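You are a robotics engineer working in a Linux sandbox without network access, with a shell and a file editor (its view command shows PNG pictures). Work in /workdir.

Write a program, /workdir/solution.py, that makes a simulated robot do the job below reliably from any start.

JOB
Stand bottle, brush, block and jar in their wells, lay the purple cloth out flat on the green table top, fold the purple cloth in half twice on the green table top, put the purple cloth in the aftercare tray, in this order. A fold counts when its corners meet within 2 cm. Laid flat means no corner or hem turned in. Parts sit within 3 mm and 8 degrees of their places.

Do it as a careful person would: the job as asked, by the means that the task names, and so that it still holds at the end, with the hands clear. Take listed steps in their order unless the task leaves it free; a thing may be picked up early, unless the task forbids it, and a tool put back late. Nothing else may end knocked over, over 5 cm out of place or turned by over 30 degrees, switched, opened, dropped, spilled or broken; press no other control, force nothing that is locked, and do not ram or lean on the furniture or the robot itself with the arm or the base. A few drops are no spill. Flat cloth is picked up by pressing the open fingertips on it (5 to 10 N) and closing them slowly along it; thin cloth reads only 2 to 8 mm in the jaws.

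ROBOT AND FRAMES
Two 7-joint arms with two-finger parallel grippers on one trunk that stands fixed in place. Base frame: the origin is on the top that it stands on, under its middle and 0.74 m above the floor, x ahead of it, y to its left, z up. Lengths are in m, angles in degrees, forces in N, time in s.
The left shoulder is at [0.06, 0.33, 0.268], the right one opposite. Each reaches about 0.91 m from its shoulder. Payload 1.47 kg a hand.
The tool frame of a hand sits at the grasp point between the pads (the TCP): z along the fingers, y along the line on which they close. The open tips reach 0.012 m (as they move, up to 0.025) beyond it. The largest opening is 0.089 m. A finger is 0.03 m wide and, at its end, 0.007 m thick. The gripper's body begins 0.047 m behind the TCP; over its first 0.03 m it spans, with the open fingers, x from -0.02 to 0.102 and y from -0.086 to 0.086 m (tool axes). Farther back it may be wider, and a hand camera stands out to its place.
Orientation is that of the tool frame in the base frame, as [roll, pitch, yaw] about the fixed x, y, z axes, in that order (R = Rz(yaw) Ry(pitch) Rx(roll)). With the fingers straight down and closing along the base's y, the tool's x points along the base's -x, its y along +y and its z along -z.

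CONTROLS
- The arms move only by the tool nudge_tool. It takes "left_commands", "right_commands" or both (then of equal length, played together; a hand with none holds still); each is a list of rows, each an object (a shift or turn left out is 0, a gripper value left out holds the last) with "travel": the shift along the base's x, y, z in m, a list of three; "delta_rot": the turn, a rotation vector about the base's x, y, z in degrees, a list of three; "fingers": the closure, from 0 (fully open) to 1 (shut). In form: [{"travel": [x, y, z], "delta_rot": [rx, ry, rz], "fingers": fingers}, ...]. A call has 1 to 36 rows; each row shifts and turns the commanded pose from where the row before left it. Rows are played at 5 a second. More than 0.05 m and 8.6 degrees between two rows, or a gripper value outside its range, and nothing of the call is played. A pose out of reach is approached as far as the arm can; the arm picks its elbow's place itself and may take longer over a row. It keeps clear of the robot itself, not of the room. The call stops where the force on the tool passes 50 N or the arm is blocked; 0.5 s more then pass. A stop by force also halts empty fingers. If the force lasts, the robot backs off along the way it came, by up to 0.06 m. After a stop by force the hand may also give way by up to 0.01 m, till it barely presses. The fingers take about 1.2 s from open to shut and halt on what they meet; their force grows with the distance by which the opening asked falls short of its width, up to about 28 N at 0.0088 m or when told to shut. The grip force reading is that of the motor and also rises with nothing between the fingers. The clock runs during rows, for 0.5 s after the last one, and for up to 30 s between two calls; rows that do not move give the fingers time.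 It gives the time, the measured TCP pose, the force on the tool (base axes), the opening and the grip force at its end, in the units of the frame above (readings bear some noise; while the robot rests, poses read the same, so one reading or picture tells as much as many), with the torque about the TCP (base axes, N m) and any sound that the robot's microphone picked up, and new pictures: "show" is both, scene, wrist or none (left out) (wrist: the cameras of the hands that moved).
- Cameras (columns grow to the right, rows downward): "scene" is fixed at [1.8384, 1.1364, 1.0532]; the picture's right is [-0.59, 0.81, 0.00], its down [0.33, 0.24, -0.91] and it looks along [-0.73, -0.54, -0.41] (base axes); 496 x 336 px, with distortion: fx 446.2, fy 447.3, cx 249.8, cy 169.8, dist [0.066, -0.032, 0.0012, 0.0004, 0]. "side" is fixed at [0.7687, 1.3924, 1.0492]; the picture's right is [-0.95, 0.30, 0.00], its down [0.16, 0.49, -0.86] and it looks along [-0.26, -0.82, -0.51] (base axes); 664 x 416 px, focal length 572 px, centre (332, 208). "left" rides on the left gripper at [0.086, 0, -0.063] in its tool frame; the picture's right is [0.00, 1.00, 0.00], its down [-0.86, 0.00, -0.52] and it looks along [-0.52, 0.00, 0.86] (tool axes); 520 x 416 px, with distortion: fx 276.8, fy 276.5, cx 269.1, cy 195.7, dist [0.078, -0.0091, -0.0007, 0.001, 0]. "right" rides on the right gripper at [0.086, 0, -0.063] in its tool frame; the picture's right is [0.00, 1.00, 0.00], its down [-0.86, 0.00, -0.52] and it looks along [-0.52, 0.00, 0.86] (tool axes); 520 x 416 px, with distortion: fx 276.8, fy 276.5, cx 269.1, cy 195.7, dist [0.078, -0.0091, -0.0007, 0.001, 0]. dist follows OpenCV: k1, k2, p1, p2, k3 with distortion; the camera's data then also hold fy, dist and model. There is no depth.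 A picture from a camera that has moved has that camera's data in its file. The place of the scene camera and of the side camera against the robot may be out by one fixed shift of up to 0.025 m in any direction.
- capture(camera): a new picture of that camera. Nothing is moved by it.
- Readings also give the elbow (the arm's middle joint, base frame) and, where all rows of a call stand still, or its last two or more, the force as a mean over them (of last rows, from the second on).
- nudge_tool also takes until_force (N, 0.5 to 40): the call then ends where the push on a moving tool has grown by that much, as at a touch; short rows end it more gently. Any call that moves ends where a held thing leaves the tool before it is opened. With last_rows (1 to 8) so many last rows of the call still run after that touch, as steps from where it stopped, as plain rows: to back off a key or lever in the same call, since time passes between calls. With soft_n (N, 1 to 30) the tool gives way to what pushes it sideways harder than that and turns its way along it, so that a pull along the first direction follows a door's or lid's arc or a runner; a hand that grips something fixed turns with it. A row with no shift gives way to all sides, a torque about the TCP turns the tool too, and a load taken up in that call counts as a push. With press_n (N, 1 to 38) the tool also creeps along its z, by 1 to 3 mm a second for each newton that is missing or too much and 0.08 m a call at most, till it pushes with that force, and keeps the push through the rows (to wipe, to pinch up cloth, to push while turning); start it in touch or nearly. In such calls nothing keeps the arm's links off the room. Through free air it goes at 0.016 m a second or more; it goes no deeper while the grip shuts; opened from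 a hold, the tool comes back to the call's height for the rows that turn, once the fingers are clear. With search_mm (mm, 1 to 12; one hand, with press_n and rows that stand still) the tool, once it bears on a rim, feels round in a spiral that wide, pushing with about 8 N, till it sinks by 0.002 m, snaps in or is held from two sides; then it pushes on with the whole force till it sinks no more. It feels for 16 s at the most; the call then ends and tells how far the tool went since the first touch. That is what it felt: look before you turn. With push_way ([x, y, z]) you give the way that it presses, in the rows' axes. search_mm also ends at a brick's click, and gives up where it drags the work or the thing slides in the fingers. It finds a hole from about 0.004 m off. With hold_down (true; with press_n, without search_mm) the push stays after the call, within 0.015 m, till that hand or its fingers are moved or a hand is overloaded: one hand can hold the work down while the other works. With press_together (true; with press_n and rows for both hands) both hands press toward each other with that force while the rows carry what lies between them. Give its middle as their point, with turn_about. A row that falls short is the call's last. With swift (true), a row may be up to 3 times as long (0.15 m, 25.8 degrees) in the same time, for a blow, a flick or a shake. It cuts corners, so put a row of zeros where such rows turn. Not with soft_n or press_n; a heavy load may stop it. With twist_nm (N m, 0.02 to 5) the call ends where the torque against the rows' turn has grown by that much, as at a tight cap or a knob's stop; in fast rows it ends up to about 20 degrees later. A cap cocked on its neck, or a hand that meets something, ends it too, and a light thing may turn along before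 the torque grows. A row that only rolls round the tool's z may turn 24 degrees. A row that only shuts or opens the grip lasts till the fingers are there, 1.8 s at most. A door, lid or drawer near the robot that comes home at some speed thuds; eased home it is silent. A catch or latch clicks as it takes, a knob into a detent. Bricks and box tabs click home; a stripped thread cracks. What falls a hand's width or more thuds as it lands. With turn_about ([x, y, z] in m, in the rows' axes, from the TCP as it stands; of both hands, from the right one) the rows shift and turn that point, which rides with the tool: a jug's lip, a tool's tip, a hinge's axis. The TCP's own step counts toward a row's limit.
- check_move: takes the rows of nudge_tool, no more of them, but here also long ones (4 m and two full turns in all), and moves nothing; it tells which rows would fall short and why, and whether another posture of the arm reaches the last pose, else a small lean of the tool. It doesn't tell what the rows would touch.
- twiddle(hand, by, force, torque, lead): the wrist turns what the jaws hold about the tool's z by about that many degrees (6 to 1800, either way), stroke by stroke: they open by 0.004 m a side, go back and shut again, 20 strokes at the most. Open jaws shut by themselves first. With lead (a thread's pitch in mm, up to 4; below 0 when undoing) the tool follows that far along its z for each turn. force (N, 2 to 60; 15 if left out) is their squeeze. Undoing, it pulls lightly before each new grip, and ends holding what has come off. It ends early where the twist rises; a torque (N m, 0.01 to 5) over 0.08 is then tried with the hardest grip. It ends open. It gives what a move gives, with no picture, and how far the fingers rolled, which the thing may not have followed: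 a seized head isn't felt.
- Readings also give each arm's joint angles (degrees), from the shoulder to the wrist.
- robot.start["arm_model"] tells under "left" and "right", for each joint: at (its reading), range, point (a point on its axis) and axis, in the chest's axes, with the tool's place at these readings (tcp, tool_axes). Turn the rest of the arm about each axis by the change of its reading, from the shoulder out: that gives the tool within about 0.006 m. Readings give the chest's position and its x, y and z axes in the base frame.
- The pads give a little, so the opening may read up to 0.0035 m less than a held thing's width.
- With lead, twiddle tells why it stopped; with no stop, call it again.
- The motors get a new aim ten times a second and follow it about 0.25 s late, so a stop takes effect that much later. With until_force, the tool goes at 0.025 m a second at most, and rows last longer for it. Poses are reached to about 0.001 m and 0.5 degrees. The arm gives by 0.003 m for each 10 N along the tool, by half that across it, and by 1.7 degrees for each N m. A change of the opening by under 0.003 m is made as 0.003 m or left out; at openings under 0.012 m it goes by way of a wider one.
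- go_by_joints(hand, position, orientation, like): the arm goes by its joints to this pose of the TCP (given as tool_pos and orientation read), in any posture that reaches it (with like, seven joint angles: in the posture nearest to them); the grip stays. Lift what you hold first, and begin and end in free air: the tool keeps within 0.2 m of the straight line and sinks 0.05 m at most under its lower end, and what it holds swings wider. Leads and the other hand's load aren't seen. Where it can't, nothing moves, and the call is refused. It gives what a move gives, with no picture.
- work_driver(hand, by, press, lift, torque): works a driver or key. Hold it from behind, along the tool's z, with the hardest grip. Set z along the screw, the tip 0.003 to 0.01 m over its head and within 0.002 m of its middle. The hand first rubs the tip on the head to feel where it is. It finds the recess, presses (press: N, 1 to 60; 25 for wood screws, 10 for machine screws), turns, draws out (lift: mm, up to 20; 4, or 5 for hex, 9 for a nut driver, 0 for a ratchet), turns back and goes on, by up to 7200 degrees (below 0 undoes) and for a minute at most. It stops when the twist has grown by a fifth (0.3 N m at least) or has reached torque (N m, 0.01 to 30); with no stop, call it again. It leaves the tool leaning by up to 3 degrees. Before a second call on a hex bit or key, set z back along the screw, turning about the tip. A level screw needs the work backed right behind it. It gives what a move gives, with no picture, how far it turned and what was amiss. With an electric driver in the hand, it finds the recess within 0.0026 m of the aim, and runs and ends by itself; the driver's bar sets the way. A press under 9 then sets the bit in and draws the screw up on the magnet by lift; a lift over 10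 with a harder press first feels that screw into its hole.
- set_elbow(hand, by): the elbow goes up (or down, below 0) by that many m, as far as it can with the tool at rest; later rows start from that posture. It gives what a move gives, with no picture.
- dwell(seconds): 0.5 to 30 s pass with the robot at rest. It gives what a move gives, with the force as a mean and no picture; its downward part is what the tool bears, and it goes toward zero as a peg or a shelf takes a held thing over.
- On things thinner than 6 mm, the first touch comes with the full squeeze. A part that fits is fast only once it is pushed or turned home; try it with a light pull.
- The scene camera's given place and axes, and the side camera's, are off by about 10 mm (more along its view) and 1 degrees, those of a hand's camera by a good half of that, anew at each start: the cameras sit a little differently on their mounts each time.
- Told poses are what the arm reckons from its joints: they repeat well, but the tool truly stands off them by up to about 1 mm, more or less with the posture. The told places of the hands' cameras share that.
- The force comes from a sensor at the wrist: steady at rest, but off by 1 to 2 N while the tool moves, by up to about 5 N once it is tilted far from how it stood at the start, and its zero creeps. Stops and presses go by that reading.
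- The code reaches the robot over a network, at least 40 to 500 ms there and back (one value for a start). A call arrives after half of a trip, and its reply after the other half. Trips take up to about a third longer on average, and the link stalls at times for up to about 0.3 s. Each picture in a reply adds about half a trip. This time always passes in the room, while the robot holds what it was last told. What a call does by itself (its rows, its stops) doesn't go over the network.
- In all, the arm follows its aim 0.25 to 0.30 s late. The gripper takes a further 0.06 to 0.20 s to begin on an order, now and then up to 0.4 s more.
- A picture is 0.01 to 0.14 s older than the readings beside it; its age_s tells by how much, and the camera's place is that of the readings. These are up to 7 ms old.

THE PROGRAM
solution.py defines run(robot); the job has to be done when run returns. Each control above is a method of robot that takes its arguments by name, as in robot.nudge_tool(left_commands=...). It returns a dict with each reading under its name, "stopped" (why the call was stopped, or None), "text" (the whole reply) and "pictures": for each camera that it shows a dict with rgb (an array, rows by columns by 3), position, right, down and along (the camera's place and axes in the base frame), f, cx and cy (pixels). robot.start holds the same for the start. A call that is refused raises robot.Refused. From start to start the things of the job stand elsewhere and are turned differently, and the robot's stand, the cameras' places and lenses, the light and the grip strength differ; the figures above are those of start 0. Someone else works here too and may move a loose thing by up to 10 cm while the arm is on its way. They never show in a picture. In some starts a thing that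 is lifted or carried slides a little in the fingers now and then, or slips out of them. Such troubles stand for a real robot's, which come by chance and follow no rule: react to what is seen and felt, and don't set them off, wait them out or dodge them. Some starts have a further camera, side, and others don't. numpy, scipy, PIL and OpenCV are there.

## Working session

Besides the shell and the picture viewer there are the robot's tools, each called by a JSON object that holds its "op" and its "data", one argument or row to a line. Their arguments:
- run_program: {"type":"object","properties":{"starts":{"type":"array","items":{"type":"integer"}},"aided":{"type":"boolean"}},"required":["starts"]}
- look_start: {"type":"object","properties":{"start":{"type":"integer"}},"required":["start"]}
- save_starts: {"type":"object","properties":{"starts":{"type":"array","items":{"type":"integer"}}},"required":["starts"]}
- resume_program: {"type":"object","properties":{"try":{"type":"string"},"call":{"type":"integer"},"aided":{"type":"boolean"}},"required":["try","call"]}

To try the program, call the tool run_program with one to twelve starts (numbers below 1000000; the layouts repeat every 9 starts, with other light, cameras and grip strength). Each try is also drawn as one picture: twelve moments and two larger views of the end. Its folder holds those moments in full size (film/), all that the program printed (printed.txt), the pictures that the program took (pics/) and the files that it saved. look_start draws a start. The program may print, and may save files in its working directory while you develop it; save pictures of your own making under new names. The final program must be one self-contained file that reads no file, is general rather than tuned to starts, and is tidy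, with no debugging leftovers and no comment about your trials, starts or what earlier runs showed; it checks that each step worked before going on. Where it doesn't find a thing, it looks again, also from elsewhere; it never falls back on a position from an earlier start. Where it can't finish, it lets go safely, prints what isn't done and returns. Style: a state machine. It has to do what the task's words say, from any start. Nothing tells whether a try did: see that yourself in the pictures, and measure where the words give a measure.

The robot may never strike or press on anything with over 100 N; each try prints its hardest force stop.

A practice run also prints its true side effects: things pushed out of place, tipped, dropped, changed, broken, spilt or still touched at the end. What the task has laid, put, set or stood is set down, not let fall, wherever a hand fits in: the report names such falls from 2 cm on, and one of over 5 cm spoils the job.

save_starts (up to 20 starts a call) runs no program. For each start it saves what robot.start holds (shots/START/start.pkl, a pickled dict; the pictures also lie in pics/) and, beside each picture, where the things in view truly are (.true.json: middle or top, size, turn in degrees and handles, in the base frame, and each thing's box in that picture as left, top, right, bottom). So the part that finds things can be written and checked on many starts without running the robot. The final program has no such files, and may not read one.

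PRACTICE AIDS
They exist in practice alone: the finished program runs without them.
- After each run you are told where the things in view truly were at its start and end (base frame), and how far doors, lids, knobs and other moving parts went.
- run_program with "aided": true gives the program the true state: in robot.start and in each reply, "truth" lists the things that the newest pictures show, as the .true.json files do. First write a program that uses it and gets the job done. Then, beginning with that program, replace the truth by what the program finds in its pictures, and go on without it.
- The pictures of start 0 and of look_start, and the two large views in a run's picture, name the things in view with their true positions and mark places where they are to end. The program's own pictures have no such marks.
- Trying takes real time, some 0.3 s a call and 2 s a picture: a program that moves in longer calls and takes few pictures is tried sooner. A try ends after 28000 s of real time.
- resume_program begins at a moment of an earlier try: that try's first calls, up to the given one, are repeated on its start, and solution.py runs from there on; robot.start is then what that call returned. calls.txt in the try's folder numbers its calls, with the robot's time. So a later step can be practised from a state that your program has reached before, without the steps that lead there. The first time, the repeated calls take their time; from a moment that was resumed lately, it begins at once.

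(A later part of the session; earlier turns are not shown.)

```bash
cd /workdir && cat src/m_job.py
```

```text
# ---------------------------------------------------------------- the job

class State(enum.Enum):
    SURVEY = enum.auto()
    FIND_PARTS = enum.auto()
    REACH_PART = enum.auto()
    GRIP_PART = enum.auto()
    CARRY_PART = enum.auto()
    SEAT_PART = enum.auto()
    CHECK_PART = enum.auto()
    PUT_BACK_PART = enum.auto()
    FIND_CLOTH = enum.auto()
    MAKE_ROOM = enum.auto()
    DRAW_CLOTH = enum.auto()
    LAY_FLAT = enum.auto()
    PULL_BACK = enum.auto()
    FOLD_ONCE = enum.auto()
    FOLD_TWICE = enum.auto()
    STOW_CLOTH = enum.auto()
    CHECK_TRAY = enum.auto()
    FINISH = enum.auto()
    DONE = enum.auto()


class Job:
    """The state machine.  Each state's method does its step and returns the next state."""

    def __init__(self, robot):
        self.rig, self.scene = Rig(robot), Scene()
        self.visits = collections.Counter()
        self.transfer = self.gripped = self.cloth = self.folds = self.expected = None
        self.trailing = np.array([0, 1.0, 0])

    def run(self):
        state = State.SURVEY
        while state is not State.DONE:
            state = self.step(state)

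    def step(self, state):
        self.visits[state] += 1
        if self.visits[state] > (3 if state in (State.LAY_FLAT, State.DRAW_CLOTH, State.FOLD_ONCE, State.FOLD_TWICE) else 14):
            return State.FINISH
        try:
            return getattr(self, state.name.lower())()
        except (Trouble, self.rig.robot.Refused) as trouble:
            print(f"{state.name}: {trouble}")
            if state is State.FINISH:
                return State.DONE
            if state in (State.CARRY_PART, State.SEAT_PART) and self.holds_part():
                return State.PUT_BACK_PART
            self.let_go()
            return State.SURVEY if state is State.SURVEY else State.FIND_PARTS if self.part else State.FIND_CLOTH

    def let_go(self):
        rig = self.rig
        for hand in HANDS:
            if rig.aim[hand].p[2] < rig.HIGH:
                rig.grip({hand: min(rig.opening(hand) + 0.012, MAX_OPENING)})
                rig.play(rig.rows({hand: [rig.aim[hand].raised(0.1)]}, 0.1))

    @property
    def part(self):
        return next((part for part in PARTS if part not in self.scene.seated), None)

    def holds_part(self):
        return abs(self.rig.opening("right") - self.transfer.width) < 0.005

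    # ------------------------------------------------------------ looking round

    def survey(self):
        """Look at the table from several sides, to find the trays and the cameras' true places."""
        rig, scene = self.rig, self.scene
        for hand, thing, point in (("left", WoodenTray, (0.32, 0.2)), ("right", Tray, (0.32, -0.27))):
            views = [rig.look_at(hand, point, 0.42, (0, 30, -30, 60, -60)),
                     rig.look_at(hand, point, 0.34)]
            pose, match = thing.search(views)
            fit = match > 0.6 and fit_outline(views, thing, pose, reaches=(24, 16, 10, 6, 4, 3, 2), calibrate=True)
            if not (fit and fit.support > 0.8):
                rig.cameras[hand].mount = np.zeros(6)
                raise Trouble(f"the {hand} camera's pictures of the tray do not agree")
            if thing is Tray:
                scene.tray = fit.pose
            else:
                scene.board = fit.pose
        scene.update_wells(views)
        return State.FIND_PARTS if scene.find_parts(views) or scene.seated else State.REACH_PART

    def see_tray(self):
        """A picture of the aftercare tray from its far side, where no part hides another."""
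        rig, scene = self.rig, self.scene
        for _ in range(3):
            before = scene.tray
            view = rig.look_at("right", before.apply((-0.04, 0, 0)), 0.3, (180, 200, 160), (0, -12, 12),
                               scene.obstacles())
            if not scene.update_tray([view]):
                scene.update_tray([rig.look_at("right", (0.33, -0.3), 0.42)])
            elif np.linalg.norm(scene.tray.p - before.p) < 0.03:
                return view
        raise Trouble("the aftercare tray is not to be seen")

    def find_parts(self):
        """See which parts stand in their wells, and look for the others from more and more places."""
        rig, scene = self.rig, self.scene
        views = [self.see_tray()]
        scene.update_wells(views)
        missing = [part for part in PARTS if part not in scene.seated]
        for point, height, yaws in (((0.36, -0.2), 0.4, (180, 210, 150)), ((0.33, -0.23), 0.36, (270, 240, 90)),
                                    ((0.4, -0.08), 0.36, (180, 150, 210)), ((0.25, -0.12), 0.36, (240, 210, 180))):
            if missing:
                views.append(rig.look_at("right", point, height, yaws))
                scene.update_board(views)
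                missing = scene.find_parts(views)
        if self.part in missing:
            raise Trouble(f"the {self.part.name} is not to be seen")
        return State.REACH_PART if self.part else State.FIND_CLOTH

    # ------------------------------------------------------------ the parts

    def reach_part(self):
        """Hover over the part and make sure that it still stands there."""
        rig, scene, part = self.rig, self.scene, self.part
        before = scene.loose[part]
        plan = plan_transfer(rig, part, before, part.seat(scene.tray), scene.obstacles(part))
        rig.travel("right", plan.hover, [plan.pick, *plan.way, plan.place, plan.place.raised(0.1)],
                   0.08, scene.obstacles(), plan.posture)
        now = scene.find_part([rig.look("right")], part)
        if not now:
            raise Trouble(f"the {part.name} is not where it was")
        shift = now.apply(part.corners.mean(0)) - before.apply(part.corners.mean(0))
        if np.linalg.norm(shift) > 0.005:
            return State.REACH_PART
        self.transfer = replace(plan, pick=plan.pick.shifted(shift))
        return State.GRIP_PART

    def grip_part(self):
        rig, part, plan = self.rig, self.part, self.transfer
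        rig.move({"right": [plan.hover]}, openings={"right": plan.width + 0.016}, rest=2)
        if rig.move({"right": [plan.pick]}, 0.025, rest=1, until_force=6):
            raise Trouble(f"the fingers met something on the way to the {part.name}")
        rig.grip({"right": plan.width - 0.012}, steps=3)
        if not self.holds_part():
            raise Trouble(f"the fingers did not close on the {part.name}")
        view = rig.look("right")
        held = foot_in_view(view, part, view.tool @ plan.grasp.inverse())
        self.transfer = replace(plan, grasp=held.inverse() @ view.tool)
        self.gripped = pose_in_hand(view, part, self.transfer.grasp.inverse())
        del self.scene.loose[part]
        return State.CARRY_PART

    def carry_part(self):
        rig, plan = self.rig, self.transfer
        rig.move({"right": plan.way[:1]}, 0.1)
        rig.move({"right": [*plan.way[1:], plan.place.raised(0.032)]}, 0.15, rest=2)
        return State.SEAT_PART

    def seat_part(self):
        """Line the part up with its well by a picture that shows both, and lower it in."""
        rig, scene, part, plan = self.rig, self.scene, self.part, self.transfer
        if not self.holds_part():
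            raise Trouble(f"the {part.name} has slipped out")
        view = rig.look("right")
        slide = pose_in_hand(view, part, self.gripped) @ self.gripped.inverse()
        held = slide @ plan.grasp.inverse()
        print('slide', held.p - plan.grasp.inverse().p, held.turn_to(plan.grasp.inverse()))
        if np.linalg.norm(held.apply(part.corners) - plan.grasp.local(part.corners), axis=1).max() < 0.003:
            held = plan.grasp.inverse()
        held = foot_in_view(view, part, view.tool @ held)
        if not scene.update_tray([view], [held.apply(part.corners)]):
            raise Trouble("the tray is not where it was")
        seat = scene.well_in_view(view, part, held)
        spin = bearing(held.R[:, 0]) if part.round else bearing(seat.R[:, 0])
        upright = turn(UP, wrap(spin - bearing(held.R[:, 0]), 180) + bearing(held.R[:, 0]))
        place = Pose(seat.p, upright) @ held.inverse() @ view.tool
        place = Pose(place.p + rig.aim["right"].p - view.tool.p, place.R)
        print('step', place.p - rig.aim['right'].p, rig.aim['right'].turn_to(place))
        rig.move({"right": [place.raised(0.028)]}, 0.05, rest=1)
        rig.move({"right": [place.raised(-0.004)]}, 0.02, until_force=5)
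        if rig.pose("right").p[2] > place.p[2] + 0.006:
            rig.play({"right": [{}] * 5}, press_n=6, search_mm=4, push_way=[0, 0, -1])
        if rig.pose("right").p[2] > place.p[2] + 0.006:
            rig.move({"right": [place.raised(0.032)]}, 0.05, rest=2)
            raise Trouble(f"the {part.name} does not go into its well")
        rig.grip({"right": plan.width + 0.008})
        rig.move({"right": [rig.aim["right"].raised(0.07)]}, 0.1, rest=1)
        return State.CHECK_PART

    def check_part(self):
        scene, part = self.scene, self.part
        views = [self.rig.look("right")]
        if not (scene.update_tray(views, [part.seat(scene.tray).apply(part.corners)]) and scene.sits_in_well(views, part)):
            return State.FIND_PARTS
        scene.seated.add(part)
        return State.REACH_PART if self.part in scene.loose else State.FIND_PARTS

    def put_back_part(self):
        """Set the held part down where it came from, so that the hand is free to look round."""
        rig, plan = self.rig, self.transfer
        way = [rig.aim["right"], *plan.way[::-1]]
        nearest = 1 + int(np.argmin([np.linalg.norm(pose.p - way[0].p) for pose in way[1:]]))
        rig.move({"right": way[nearest:]}, 0.1)
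        rig.move({"right": [plan.pick.raised(-0.004)]}, 0.025, until_force=5)
        self.let_go()
        return State.FIND_PARTS

    # ------------------------------------------------------------ the cloth

    def park(self, hand):
        place = np.array([0.4, 0.26 if hand == "left" else -0.41, 0.22])
        if np.linalg.norm(self.rig.aim[hand].p - place) > 0.02:
            self.rig.travel(hand, Pose(place, hand_axes(180)), obstacles=self.scene.obstacles())

    def see_cloth(self):
        """Get the whole cloth into one picture, looking where it should be and then elsewhere."""
        rig, scene = self.rig, self.scene
        places = [scene.board.p if self.expected is None else self.expected, (0.36, -0.13), (0.34, 0.2), (0.33, -0.3)]
        for attempt in range(7):
            if not places:
                break
            place = places.pop(0)
            hand, other = HANDS if place[1] > 0.05 else HANDS[::-1]
            self.park(other)
            view = rig.look_at(hand, (np.clip(place[0], 0.3, 0.42), place[1]), 0.39 + 0.01 * attempt,
                               obstacles=scene.obstacles())
            self.cloth = Patch.seen_in(view)
            if self.cloth and self.cloth.whole:
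                self.expected = self.cloth.middle
                return view
            if self.cloth:
                places.insert(0, self.cloth.middle)
        raise Trouble("the cloth is not to be seen")

    def find_cloth(self):
        """See how the cloth lies, and so what is to be done with it next."""
        scene = self.scene
        view = self.see_cloth()
        cloth, half = self.cloth, CLOTH_SIDE / 2
        scene.update_edge([view])
        scene.update_board([view])
        print('cloth', cloth.corners[:, :2].round(4).tolist(), cloth.sides, round(cloth.area / CLOTH_SIDE ** 2, 3),
              round(cloth.outline[:, 0].max() - scene.edge, 4))
        if cloth.is_rectangle(CLOTH_SIDE, CLOTH_SIDE, 0.008):
            self.folds = 0
            return State.FOLD_ONCE
        if self.folds in (0, 1) and cloth.is_rectangle(CLOTH_SIDE, half, 0.014):
            self.folds = 1
            return State.FOLD_TWICE
        if self.folds in (1, 2) and cloth.is_rectangle(half, half, 0.016):
            self.folds = 2
            return State.STOW_CLOTH
        self.folds = None
        if cloth.middle[1] > 0.05:
            return State.MAKE_ROOM
        if cloth.outline[:, 0].max() > scene.edge - 0.004 and cloth.sides[3] > 0.17:
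            return State.PULL_BACK
        return State.LAY_FLAT if cloth.hems(self.trailing) else State.DRAW_CLOTH

    def make_room(self):
        """Where the trays stand too close for the cloth, ease the wooden one's corner aside."""
        rig, scene = self.rig, self.scene
        spot, room = flat_spot(scene.obstacles(), scene.edge)
        print('spot', spot.p, bearing(spot.R[:, 0]), room)
        if room > 0.012:
            return State.DRAW_CLOTH
        board = Pose(scene.board.p, turn(UP, wrap(bearing(scene.board.R[:, 0]), 180)))
        end = np.sign(-board.R[1, 0])
        R = hand_axes(bearing(board.R[:, 0]) + 180)
        push = min(2 * (0.02 - room), 0.045)
        way = [tips_at(board.apply((0.135 * end, y, z)), R) for y, z in
               ((-0.125, 0.05), (-0.125, 0.005), (push - 0.108, 0.005), (push - 0.12, 0.005), (push - 0.12, 0.06))]
        self.park("right")
        rig.travel("left", way[0], way[1:], 0.0, scene.obstacles())
        rig.move({"left": way[1:2]}, 0.05, rest=3)
        rig.move({"left": way[2:3]}, 0.025, until_force=12)
        rig.move({"left": way[3:]}, 0.08)
        self.see_cloth()
        scene.update_board([rig.look("left")])
        return State.DRAW_CLOTH

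    def draw_cloth(self):
        """Pinch the middle of the cloth's right edge and draw it out onto the free table."""
        rig, scene, cloth = self.rig, self.scene, self.cloth
        spot, _ = flat_spot(scene.obstacles(), scene.edge)
        left, opening = np.array([0, 1.0, 0]), 0.032
        print('spot', spot.p, bearing(spot.R[:, 0]), _)

        def pinch_at(x):
            edge = cloth.outline[np.abs(cloth.outline[:, 0] - x) < 0.015]
            y = edge[edge[:, 1] < edge[:, 1].mean(), 1].max()
            return np.array([x, y + 0.004 + opening / 2, 0])

        def off_rim(point):
            pads = point + block_points((-0.015, 0.015), np.linspace(-1, 1, 5) * (opening / 2 + 0.008), (0.01,))
            return np.abs(Box(scene.board, WoodenTray.size).distance(pads * (1, 1, 0) + 0.009 * UP) + 0.0).min()

        def rim_room(point):
            pads = point + block_points((-0.015, 0.015), np.linspace(-1, 1, 5) * (opening / 2 + 0.008), (0,))
            beyond = (np.abs(scene.board.local(pads)[:, :2]) - np.array(WoodenTray.size[:2]) / 2).max(1)
            return np.abs(beyond + 0.005).min() - 0.005

        grips = [pinch_at(cloth.middle[0] - 0.012 + dx) for dx in np.arange(-0.06, 0.061, 0.005)]
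        grip = max(grips, key=lambda p: min(rim_room(p), 0.008) - 0.1 * abs(p[0] - cloth.middle[0] + 0.012))
        x = spot.p[0] + grip[0] - cloth.middle[0] + 0.008
        end = np.array([x, scene.tray.apply((x - scene.tray.p[0], 0.097, 0))[1] + 0.05, 0.004])
        end[1] = max(end[1], spot.p[1] - 0.13)
        print('draw', grip, rim_room(grip), end)
        R = hand_axes(180)
        way = [tips_at(p, R) for p in (grip + 0.035 * UP, grip + 0.05 * UP, at_height(0.4 * end + 0.6 * grip, 0.06),
                                       end + (0, 0.06, 0.036), end)]
        self.park("right")
        rig.travel("left", way[0], way[1:], opening, scene.obstacles())
        rig.pinch(["left"], left)
        rig.move({"left": way[1:]}, 0.1, rest=2)
        rig.stroke(["left"], opening, -left, 5, press_n=3)
        rig.move({"left": [rig.aim["left"].raised(0.06)]}, 0.08)
        self.expected, self.trailing = spot.p, left
        return State.FIND_CLOTH

    def lay_flat(self):
        """Take the cloth by two corners, let it hang, and sweep it out till that hem hangs over the table's edge."""
        rig, scene = self.rig, self.scene
        spot, _ = flat_spot(scene.obstacles(), scene.edge)
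        hems = self.cloth.hems(self.trailing)[:3]
        paths = rig.bring_both((paths for a, b in hems for paths in ways_to_hold(laying_bars(a, b, spot))),
                               HEM_PINCH, scene.obstacles())
        inward = unit(sum(path[2].p - path[1].p for path in paths.values()) * (1, 1, 0))
        rig.move({hand: path[1:2] for hand, path in paths.items()}, rest=1)
        rig.pinch(HANDS, inward)
        rig.carry({hand: path[2:7] for hand, path in paths.items()})
        rig.carry({hand: path[7:] for hand, path in paths.items()})
        rig.stroke(HANDS, 0.05, spot.R[:, 0], 4)
        rig.move({hand: [rig.aim[hand].shifted((0.01, 0, 0.06))] for hand in HANDS}, 0.08)
        self.expected, self.trailing = spot.p, -spot.R[:, 0]
        return State.FIND_CLOTH

    def pull_back(self):
        """Press on the near corners and slide the cloth back onto the table, which smooths its far hem."""
        rig, scene, corners = self.rig, self.scene, self.cloth.corners
        spot, _ = flat_spot(scene.obstacles(), scene.edge)
        paths = rig.bring_both(ways_to_hold(pulling_bars(corners[3], corners[0], spot)), 0.003, scene.obstacles())
        rig.move({hand: path[1:2] for hand, path in paths.items()}, rest=1)
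        rig.slide({hand: path[3] for hand, path in paths.items()})
        self.expected = spot.p
        return State.FIND_CLOTH

    def fold_once(self):
        """Lift the flat cloth by its middle line, so that its halves meet, and lay them down together."""
        rig, scene, corners = self.rig, self.scene, self.cloth.corners
        near, far = corners[[0, 3]].mean(0), corners[[1, 2]].mean(0)
        length = np.linalg.norm(far - near)
        crease = np.array([scene.edge + OVERHANG - 0.004 - length / 2, self.cloth.middle[1] + 0.105, 0])
        bars = halving_bars(near, far, crease)
        paths = rig.bring_both(ways_to_hold(bars, HANDS), HEM_PINCH, scene.obstacles())
        rig.move({hand: path[1:2] for hand, path in paths.items()}, rest=1)
        rig.pinch(HANDS)
        rig.carry({hand: path[2:4] for hand, path in paths.items()})
        rig.carry({hand: path[4:] for hand, path in paths.items()})
        rig.stroke(HANDS, 0.03, np.array([0, 1.0, 0]), 3)
        rig.move({hand: [rig.aim[hand].shifted((0, 0.02, 0.05))] for hand in HANDS}, 0.06)
        return State.FIND_CLOTH

    def fold_twice(self):
        """Scoop up the strip's end where it overhangs the table, and turn it over like a page."""
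        rig, scene, corners = self.rig, self.scene, self.cloth.corners
        moves = {}
        for hand, (near, far), side in (("right", corners[[0, 1]], 1), ("left", corners[[3, 2]], -1)):
            inset = np.array([0, 0.016 * side, 0])
            moves[hand] = page_turn(hand, far + inset, near + inset, scene.edge)
        rig.bring_both([{hand: sum(parts, []) for hand, parts in moves.items()}], 0.003, scene.obstacles())
        come, shut, arc = ({hand: parts[k] for hand, parts in moves.items()} for k in range(3))
        rig.move({hand: path[1:2] for hand, path in come.items()}, openings=dict.fromkeys(HANDS, MAX_OPENING), rest=3)
        rig.move({hand: path[2:4] for hand, path in come.items()}, 0.05, rest=1)
        rig.move({hand: path[4:] for hand, path in come.items()}, 0.03, rest=1)
        rows = rig.rows(shut, 0.1)
        for hand in HANDS:
            for row, opening in zip(rows[hand], np.linspace(MAX_OPENING, 0, len(rows[hand]) + 1)[1:]):
                row["fingers"] = closure(opening)
        rig.play({hand: played + [{}] * 2 for hand, played in rows.items()})
        print('scooped', [rig.opening(hand) for hand in HANDS])
        rig.carry(arc)
        rig.stroke(HANDS, 0.05, np.array([-1.0, 0, 0]), 5)
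        rig.move({hand: [rig.aim[hand].shifted((0, 0.01 * side, 0.07))] for hand, side in zip(HANDS, (1, -1))}, 0.08)
        return State.FIND_CLOTH

    def stow_cloth(self):
        """Pinch the folded cloth at its crease and lay it into the tray's compartment."""
        rig, scene, corners = self.rig, self.scene, self.cloth.corners
        outward = unit(corners[[1, 2]].mean(0) - corners[[0, 3]].mean(0))
        way = stowing_way(corners[[1, 2]].mean(0), outward, scene.tray)
        rig.travel("right", way[0], way[1:], PACKET_PINCH, scene.obstacles())
        rig.pinch(["right"], -outward)
        rig.carry({"right": way[1:4]})
        rig.carry({"right": way[4:]}, 0.08)
        rig.stroke(["right"], PACKET_PINCH, scene.tray.R[:, 0], 5, press_n=3)
        rig.move({"right": [rig.aim["right"].raised(0.08)]}, 0.06)
        self.expected = scene.tray.p
        return State.CHECK_TRAY

    def check_tray(self):
        view = self.see_tray()
        self.cloth = cloth = Patch.seen_in(view, Tray.floor + 0.004)
        print('cloth', cloth.corners[:, :2].round(4).tolist(), cloth.sides, round(cloth.area / CLOTH_SIDE ** 2, 3))
        return State.FINISH

    def finish(self):
        return State.DONE


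def run(robot):
    Job(robot).run()
```

```bash
cd /workdir && cat src/d_view.py src/e_shapes.py
```

```text
# ---------------------------------------------------------------- pictures

# Colours, as bits so that they can be joined, and their log(R/G), log(B/G) against the table's.
TABLE, PALE, DARK, PURPLE, PINK, WOOD, GOLD, TEAL, BLUE, HIDDEN = (1 << k for k in range(10))
GREY = PALE | DARK
TINTS = ((TABLE, (0.0, 0.0)), (TABLE, (-0.1, -0.04)), (PALE, (0.15, 0.04)), (PALE, (0.13, 0.16)),
         (PURPLE, (0.38, 0.47)), (PINK, (0.54, 0.2)), (WOOD, (0.39, -0.27)), (WOOD, (0.6, -0.55)),
         (GOLD, (0.2, -0.4)), (GOLD, (0.35, -0.9)), (TEAL, (-0.45, 0.15)), (BLUE, (0.0, 0.27)))


class Camera:
    """A hand's camera: its told seat in the tool frame, the correction to it, and the table's tint."""

    def __init__(self, picture, tool):
        axes = np.array([picture["right"], picture["down"], picture["along"]], float).T
        told = Pose(np.array(picture["position"], float), Rotation.from_matrix(axes).as_matrix())
        self.seat = tool.inverse() @ told
        self.mount = np.zeros(6)
        self.tint = None

    def over(self, point, height, yaw, tilt=31.0):
        """The hand pose that shows the point clear of the fingers, from `height` above the table."""
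        R = hand_axes(yaw, tilt)
        along = R @ self.seat.R @ (0, -0.17, 1)
        return Pose(at_height(point, 0) + along * height / along[2] - R @ self.seat.p, R)


class View:
    """A hand camera's picture, with a colour label for each pixel."""

    def __init__(self, picture, camera, tool, opening):
        self.rgb = np.asarray(picture["rgb"])
        self.camera, self.tool, self.opening = camera, tool, opening
        self.focal = np.array([picture["f"], picture.get("fy", picture["f"])], float)
        self.centre = np.array([picture["cx"], picture["cy"]], float)
        self.lens = np.array(picture.get("dist", [0.0] * 5), float)
        self.smooth = cv2.GaussianBlur(self.rgb.astype(np.float32), (0, 0), 0.8)
        self.tint, self.colour, fingers = self.colours()
        self.labels = np.where(fingers, HIDDEN, self.colour)

    @property
    def pose(self):
        return self.tool @ self.camera.seat.nudged(self.camera.mount)

    def project(self, points):
        local = self.pose.local(points)
        depth = np.maximum(local[..., 2], 1e-3)
        x, y = np.clip(local[..., 0] / depth, -9, 9), np.clip(local[..., 1] / depth, -9, 9)
        k1, k2, p1, p2, k3 = self.lens
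        r2 = x * x + y * y
        near = np.minimum(r2, 2.0)
        gain = 1 + near * (k1 + near * (k2 + near * k3))
        bent = np.stack([x * gain + 2 * p1 * x * y + p2 * (r2 + 2 * x * x),
                         y * gain + p1 * (r2 + 2 * y * y) + 2 * p2 * x * y], -1)
        return bent * self.focal + self.centre

    def on_plane(self, pixels, z):
        """Where the rays through these pixels meet the level plane at height z."""
        matrix = np.array([[self.focal[0], 0, self.centre[0]], [0, self.focal[1], self.centre[1]], UP])
        flat = cv2.undistortPoints(np.asarray(pixels, float).reshape(-1, 1, 2), matrix, self.lens)[:, 0]
        rays = np.c_[flat, np.ones(len(flat))] @ self.pose.R.T
        return self.pose.p + rays * ((z - self.pose.p[2]) / np.minimum(rays[:, 2], -1e-3))[:, None]

    def label_at(self, pixels):
        column, row = np.round(pixels[..., 0]).astype(int), np.round(pixels[..., 1]).astype(int)
        height, width = self.labels.shape
        inside = (column >= 0) & (column < width) & (row >= 0) & (row < height)
        return np.where(inside, self.labels[row.clip(0, height - 1), column.clip(0, width - 1)], HIDDEN)

    def without(self, bodies):
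        """This view with the convex bodies, each given by points, counted as hiding what is behind."""
        hidden = np.zeros(self.labels.shape, np.uint8)
        for points in bodies:
            points = points[self.pose.local(points)[:, 2] > 0.01]
            if len(points):
                cv2.fillConvexPoly(hidden, cv2.convexHull(self.project(points).astype(np.int32)), 1)
        view = copy.copy(self)
        view.labels = np.where(cv2.dilate(hidden, np.ones((5, 5))) > 0, HIDDEN, self.labels)
        return view

    def between_fingers(self):
        """This view for a thing in the hand, which the fingers do not hide."""
        view = copy.copy(self)
        view.labels = self.colour
        return view

    def colours(self):
        logs = np.log(self.smooth + 6)
        tint, light = logs[..., (0, 2)] - logs[..., 1:2], logs[..., 1]
        if self.camera.tint is None:
            self.camera.tint = self.table_tint(tint, light)
        tint = tint - self.camera.tint
        nearest = np.argmin([((tint - typical) ** 2).sum(-1) for _, typical in TINTS], 0)
        labels = np.array([label for label, _ in TINTS])[nearest]
        labels[(labels == TABLE) & (self.smooth[..., 0] > 246)] = PALE
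        lit = (labels == TABLE) & (light > np.median(light) - 0.6)
        usual = np.median(light[lit]) if lit.mean() > 0.02 else np.median(light)
        slate = np.linalg.norm(tint - (0.13, 0.16), axis=-1) < 0.07
        labels[(labels == PALE) & (light < usual - np.where(slate, 0.35, 0.7))] = DARK
        labels[(labels & (PINK | PURPLE) > 0) & (light < usual - 0.9) & (tint.sum(-1) < 0.65)] = DARK
        return tint, labels, self.fingers(light < usual - 1.0)

    def table_tint(self, tint, light):
        """The commonest tint of the bright pixels that show the table's plane."""
        grid = block_points(np.linspace(*TABLE_X, 70), np.linspace(*TABLE_Y, 90), (0,))
        column, row = np.round(self.project(grid)).astype(int).T
        seen = (column >= 0) & (column < light.shape[1]) & (row >= 0) & (row < light.shape[0])
        samples = tint[row[seen], column[seen]][light[row[seen], column[seen]] > np.median(light) - 0.3]
        usual = np.array([-0.1, -0.14])
        for reach in (0.14, 0.1, 0.07):
            usual = np.median(samples[np.linalg.norm(samples - usual, axis=1) < reach], 0)
        return usual

    def fingers(self, black):
        """The pixels that the hand's own fingers hide."""
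        half, tip = self.opening / 2, tip_reach(self.opening)
        zone = np.zeros(black.shape, np.uint8)
        for side in (-1, 1):
            pad = block_points((-0.016, 0.016), (half, half + 0.009), (tip,))
            root = block_points((-0.016, 0.016), (half, half + 0.035), (tip - 0.04, tip - 0.07))
            corners = self.project(self.tool.apply(np.vstack([pad, root]) * (1, side, 1)))
            cv2.fillConvexPoly(zone, cv2.convexHull(corners.astype(np.int32)), 1)
        core = cv2.erode(zone, np.ones((25, 25))) > 0
        rim = (cv2.dilate(zone, np.ones((31, 31))) > 0) & black
        return cv2.dilate((core | rim).astype(np.uint8), np.ones((7, 7))) > 0


# ---------------------------------------------------------------- finding a known shape

@dataclass(frozen=True, eq=False)
class Skin:
    """Points on a thing's surface, their normals, and the colours that each may show."""
    points: np.ndarray
    normals: np.ndarray
    colours: np.ndarray

    @staticmethod
    def of(*patches):
        return Skin(np.vstack([points for points, _, _ in patches]),
                    np.vstack([np.broadcast_to(normal, points.shape) for points, normal, _ in patches]),
                    np.concatenate([np.full(len(points), colours) for points, _, colours in patches]))

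    def above(self, z):
        keep = self.points[:, 2] > z
        return Skin(self.points[keep], self.normals[keep], self.colours[keep])

    def match(self, views, p, R, covers=0, unseen=0.2):
        """For each pose, from 0 to 1, how well the views show these colours.

        Pixels of the colours in `covers` may lie over the thing and say nothing about it;
        a colour none of whose points is in sight counts as `unseen`.
        """
        points = self.points @ R.transpose(0, 2, 1) + p[:, None]
        normals = self.normals @ R.transpose(0, 2, 1)
        seen = hits = 0.0
        for view in views:
            labels = view.label_at(view.project(points))
            facing = np.sum(normals * unit(view.pose.p - points), -1)
            weight = np.clip(facing - 0.15, 0, 1) * (labels & (HIDDEN | covers) == 0)
            seen, hits = seen + weight, hits + weight * (labels & self.colours > 0)
        groups = self.colours[:, None] == np.unique(self.colours)
        shares = (hits @ groups + 0.5 * unseen) / (seen @ groups + 0.5)
        return np.exp(np.log(shares).mean(1))

    def search(self, views, p, R, reach, **how):
        """The best pose on the table near the given ones, and its match."""
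        if not len(p):
            return None, 0.0
        rng = np.random.default_rng(0)
        for keep, scale in ((60, 1.0), (30, 0.5), (15, 0.25), (8, 0.12), (8, 0.06)):
            best = np.argsort(-self.match(views, p, R, **how))[:keep].repeat(12)
            spread = scale * rng.normal(size=(len(best), 3)) * (np.arange(len(best)) % 12 > 0)[:, None]
            p = p[best] + reach * spread * (1, 1, 0)
            R = Rotation.from_rotvec(0.2 * spread * UP).as_matrix() @ R[best]
        matches = self.match(views, p, R, **how)
        return Pose(p[matches.argmax()], R[matches.argmax()]), float(matches.max())


def over_table(points):
    x, y = points[..., 0], points[..., 1]
    return (TABLE_X[0] < x) & (x < TABLE_X[1] + 0.01) & (TABLE_Y[0] < y) & (y < TABLE_Y[1])


def blobs(views, colours, z, count=4, within=over_table):
    """Where the largest patches of these colours lie, were they at height z."""
    spots = []
    for view in views:
        mask = cv2.morphologyEx((view.labels & colours > 0).astype(np.uint8), cv2.MORPH_OPEN, np.ones((3, 3)))
        _, _, stats, centres = cv2.connectedComponentsWithStats(mask)
        if len(centres) > 1:
            points = view.on_plane(centres[1:][np.argsort(-stats[1:, cv2.CC_STAT_AREA])], z)
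            spots += list(points[within(points)][:count])
    return np.reshape(spots, (-1, 3))


def poses_around(spots, anchor, rest, step):
    """Poses, turned in steps from the axes `rest`, that put the thing's `anchor` on each spot."""
    R = np.array([turn(UP, yaw) @ rest for yaw in range(0, 360, step)])
    return (spots[:, None] - R @ anchor).reshape(-1, 3), np.tile(R, (len(spots), 1, 1))


def rim_of(view, pose, vertices):
    """The vertices of a convex body that make its outline in the view, in order."""
    if view.pose.local(pose.apply(vertices))[:, 2].min() < 0.01:
        return vertices[:0]
    pixels = view.project(pose.apply(vertices)).astype(np.float32)
    return vertices[cv2.convexHull(pixels, returnPoints=False)[:, 0]]


def loop_samples(view, pose, loop):
    """Points a few pixels apart on a closed loop, with their pixels and the outward normals."""
    ring = np.vstack([loop, loop[:1]])
    drawn = view.project(pose.apply(ring))
    lengths = np.r_[0, np.cumsum(np.linalg.norm(np.diff(drawn, axis=0), axis=1))]
    along = np.linspace(0, lengths[-1], int(np.clip(lengths[-1] / 3, 12, 200)), endpoint=False) + 1
    points, ahead = (np.stack([np.interp(at, lengths, axis) for axis in ring.T], 1)
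                     for at in (along, along + 0.2))
    pixels = view.project(pose.apply(points))
    tangents = unit(view.project(pose.apply(ahead)) - pixels)
    winding = np.sign(cv2.contourArea(drawn.astype(np.float32), oriented=True))
    return points, pixels, winding * tangents[:, ::-1] * (1, -1)


def find_edges(view, pixels, normals, reach, contrast):
    """The offset of the clearest edge along each normal, and its strength.

    `contrast` is the change of colour from outside to inside; None takes any change, and one
    that sums to zero takes a change of tint whatever the shading.
    """
    steps = np.arange(-reach - 1, reach + 1.1, 0.5)
    lines = (pixels[:, None] + steps[:, None] * normals[:, None]).astype(np.float32)
    profile = cv2.remap(view.smooth, lines[..., 0], lines[..., 1], cv2.INTER_LINEAR,
                        borderMode=cv2.BORDER_REPLICATE)
    if contrast is not None and sum(contrast) == 0:
        profile = 2 * profile / (profile.mean(2, keepdims=True) + 5)
    else:
        profile = profile / (profile.mean((1, 2), keepdims=True) + 15)
    change = profile[:, :-2] - profile[:, 2:]
    slope = np.linalg.norm(change, axis=-1) if contrast is None else change @ unit(np.array(contrast))
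    peak = (slope[:, 1:-1] >= slope[:, :-2]) & (slope[:, 1:-1] > slope[:, 2:])
    best = (slope[:, 1:-1] * peak * np.exp(-0.5 * (steps[2:-2] / reach) ** 2)).argmax(1)
    row = np.arange(len(best))
    before, top, after = (slope[row, best + k] for k in range(3))
    offsets = steps[2:-2][best] + 0.25 * (before - after) / np.minimum(before - 2 * top + after, -1e-9)
    return offsets, top * peak[row, best]


@dataclass(frozen=True, eq=False)
class Fit:
    """A fitted pose, the share of its outline that the pictures bear out, and the points seen."""
    pose: Pose
    support: float
    count: int


ON_TABLE = (0.01, 0.01, 0.0, 0.0, 0.0, 8.0)
MOUNT_PLAY = np.array([0.004, 0.004, 0.004, 0.5, 0.5, 0.5])


def fit_outline(views, thing, pose, play=ON_TABLE, reaches=(5, 3, 2), axes=np.eye(3), calibrate=False):
    """Move the thing till its outline lies on the pictures' edges.

    `play` is how far it may shift and turn in `axes`.  With `calibrate`, the camera's place on
    its mount is found too, from the fingers' outline and views from several sides.
    """
    play, camera = np.array(play), views[0].camera
    frame = Pose(pose.p, axes)
    inner = frame.inverse() @ pose

    def placed(x):
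        if calibrate:
            camera.mount = x[6:] * MOUNT_PLAY
        return frame.nudged(x[:6] * play) @ inner

    def misses(x):
        now = placed(x)
        return np.concatenate([np.sum((view.project((fixed or now).apply(points)) - edge) * normals, 1)
                               for view, fixed, points, edge, normals in pairs])

    def residuals(x):
        gaps = misses(x) * weights / (0.3 * reach)
        return np.r_[np.sign(gaps) * np.sqrt(np.log1p(gaps ** 2)), 0.7 * x]

    x = np.r_[np.zeros(6), camera.mount / MOUNT_PLAY] if calibrate else np.zeros(6)
    for reach in reaches:
        pairs, weights = [], np.zeros(0)
        for view in views:
            lines = [(None, *line) for line in thing.outline(view, placed(x))]
            lines += [(view.tool, *line) for line in finger_outline(view)] if calibrate else []
            for fixed, points, pixels, normals, contrast in lines:
                offsets, strength = find_edges(view, pixels, normals, reach, contrast)
                pairs.append((view, fixed, points, pixels + offsets[:, None] * normals, normals))
                weights = np.r_[weights, np.clip(strength / 0.05, 0, 1)]
        if len(weights) < 10:
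            return Fit(pose, 0.0, 0)
        x = optimize.least_squares(residuals, x, max_nfev=15, xtol=1e-3, ftol=1e-4).x
    borne = (np.abs(misses(x)) < 1.2) & (weights > 0.5)
    return Fit(placed(x), float(borne.mean()), len(borne))


def finger_outline(view):
    """Samples on the straight edges of the open fingers, as visible_samples gives them."""
    edges = np.array([[(15, 3.5, -0.35), (15, 7, -0.35)], [(8, 0.7, 0), (-10, 0.7, 0)],
                      [(-15, 0.63, -6), (-15, 0.63, -25)], [(15, 8.2, -3), (15, 8.2, -11)]]) / 1000
    samples = []
    for side in (-1, 1):
        ends = (edges + (0, view.opening / 2, tip_reach(view.opening))) * (1, side, 1)
        middle = view.project(view.tool.apply(ends.mean((0, 1))))
        for start, end in ends:
            points = np.linspace(start, end, 6)
            pixels = view.project(view.tool.apply(points))
            normal = unit(pixels[-1] - pixels[0])[::-1] * (1, -1)
            normal *= np.sign(normal @ (pixels[0] - middle))
            samples.append((points, pixels, np.tile(normal, (6, 1)), (-1, -1, -1)))
    return samples


def visible_samples(view, pose, loop, contrast, covers=0, outside=(), inside=()):
    """The loop's samples, less those under the fingers or the colours `covers`.

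    Only samples that appear outside, or inside, the other loops given are kept.
    """
    if len(loop) < 3:
        return []
    points, pixels, normals = loop_samples(view, pose, loop)
    keep = np.ones(len(points), bool)
    for offset in (-3, 0, 3):
        keep &= view.label_at(pixels + offset * normals) & (HIDDEN | covers) == 0
    for others, side in ((outside, -1), (inside, 1)):
        for other in filter(len, others):
            drawn = view.project(pose.apply(other)).astype(np.float32)
            keep &= side * np.array([cv2.pointPolygonTest(drawn, tuple(p), True) for p in pixels]) > 0.8
    return [(points[keep], pixels[keep], normals[keep], contrast)] if keep.any() else []
```

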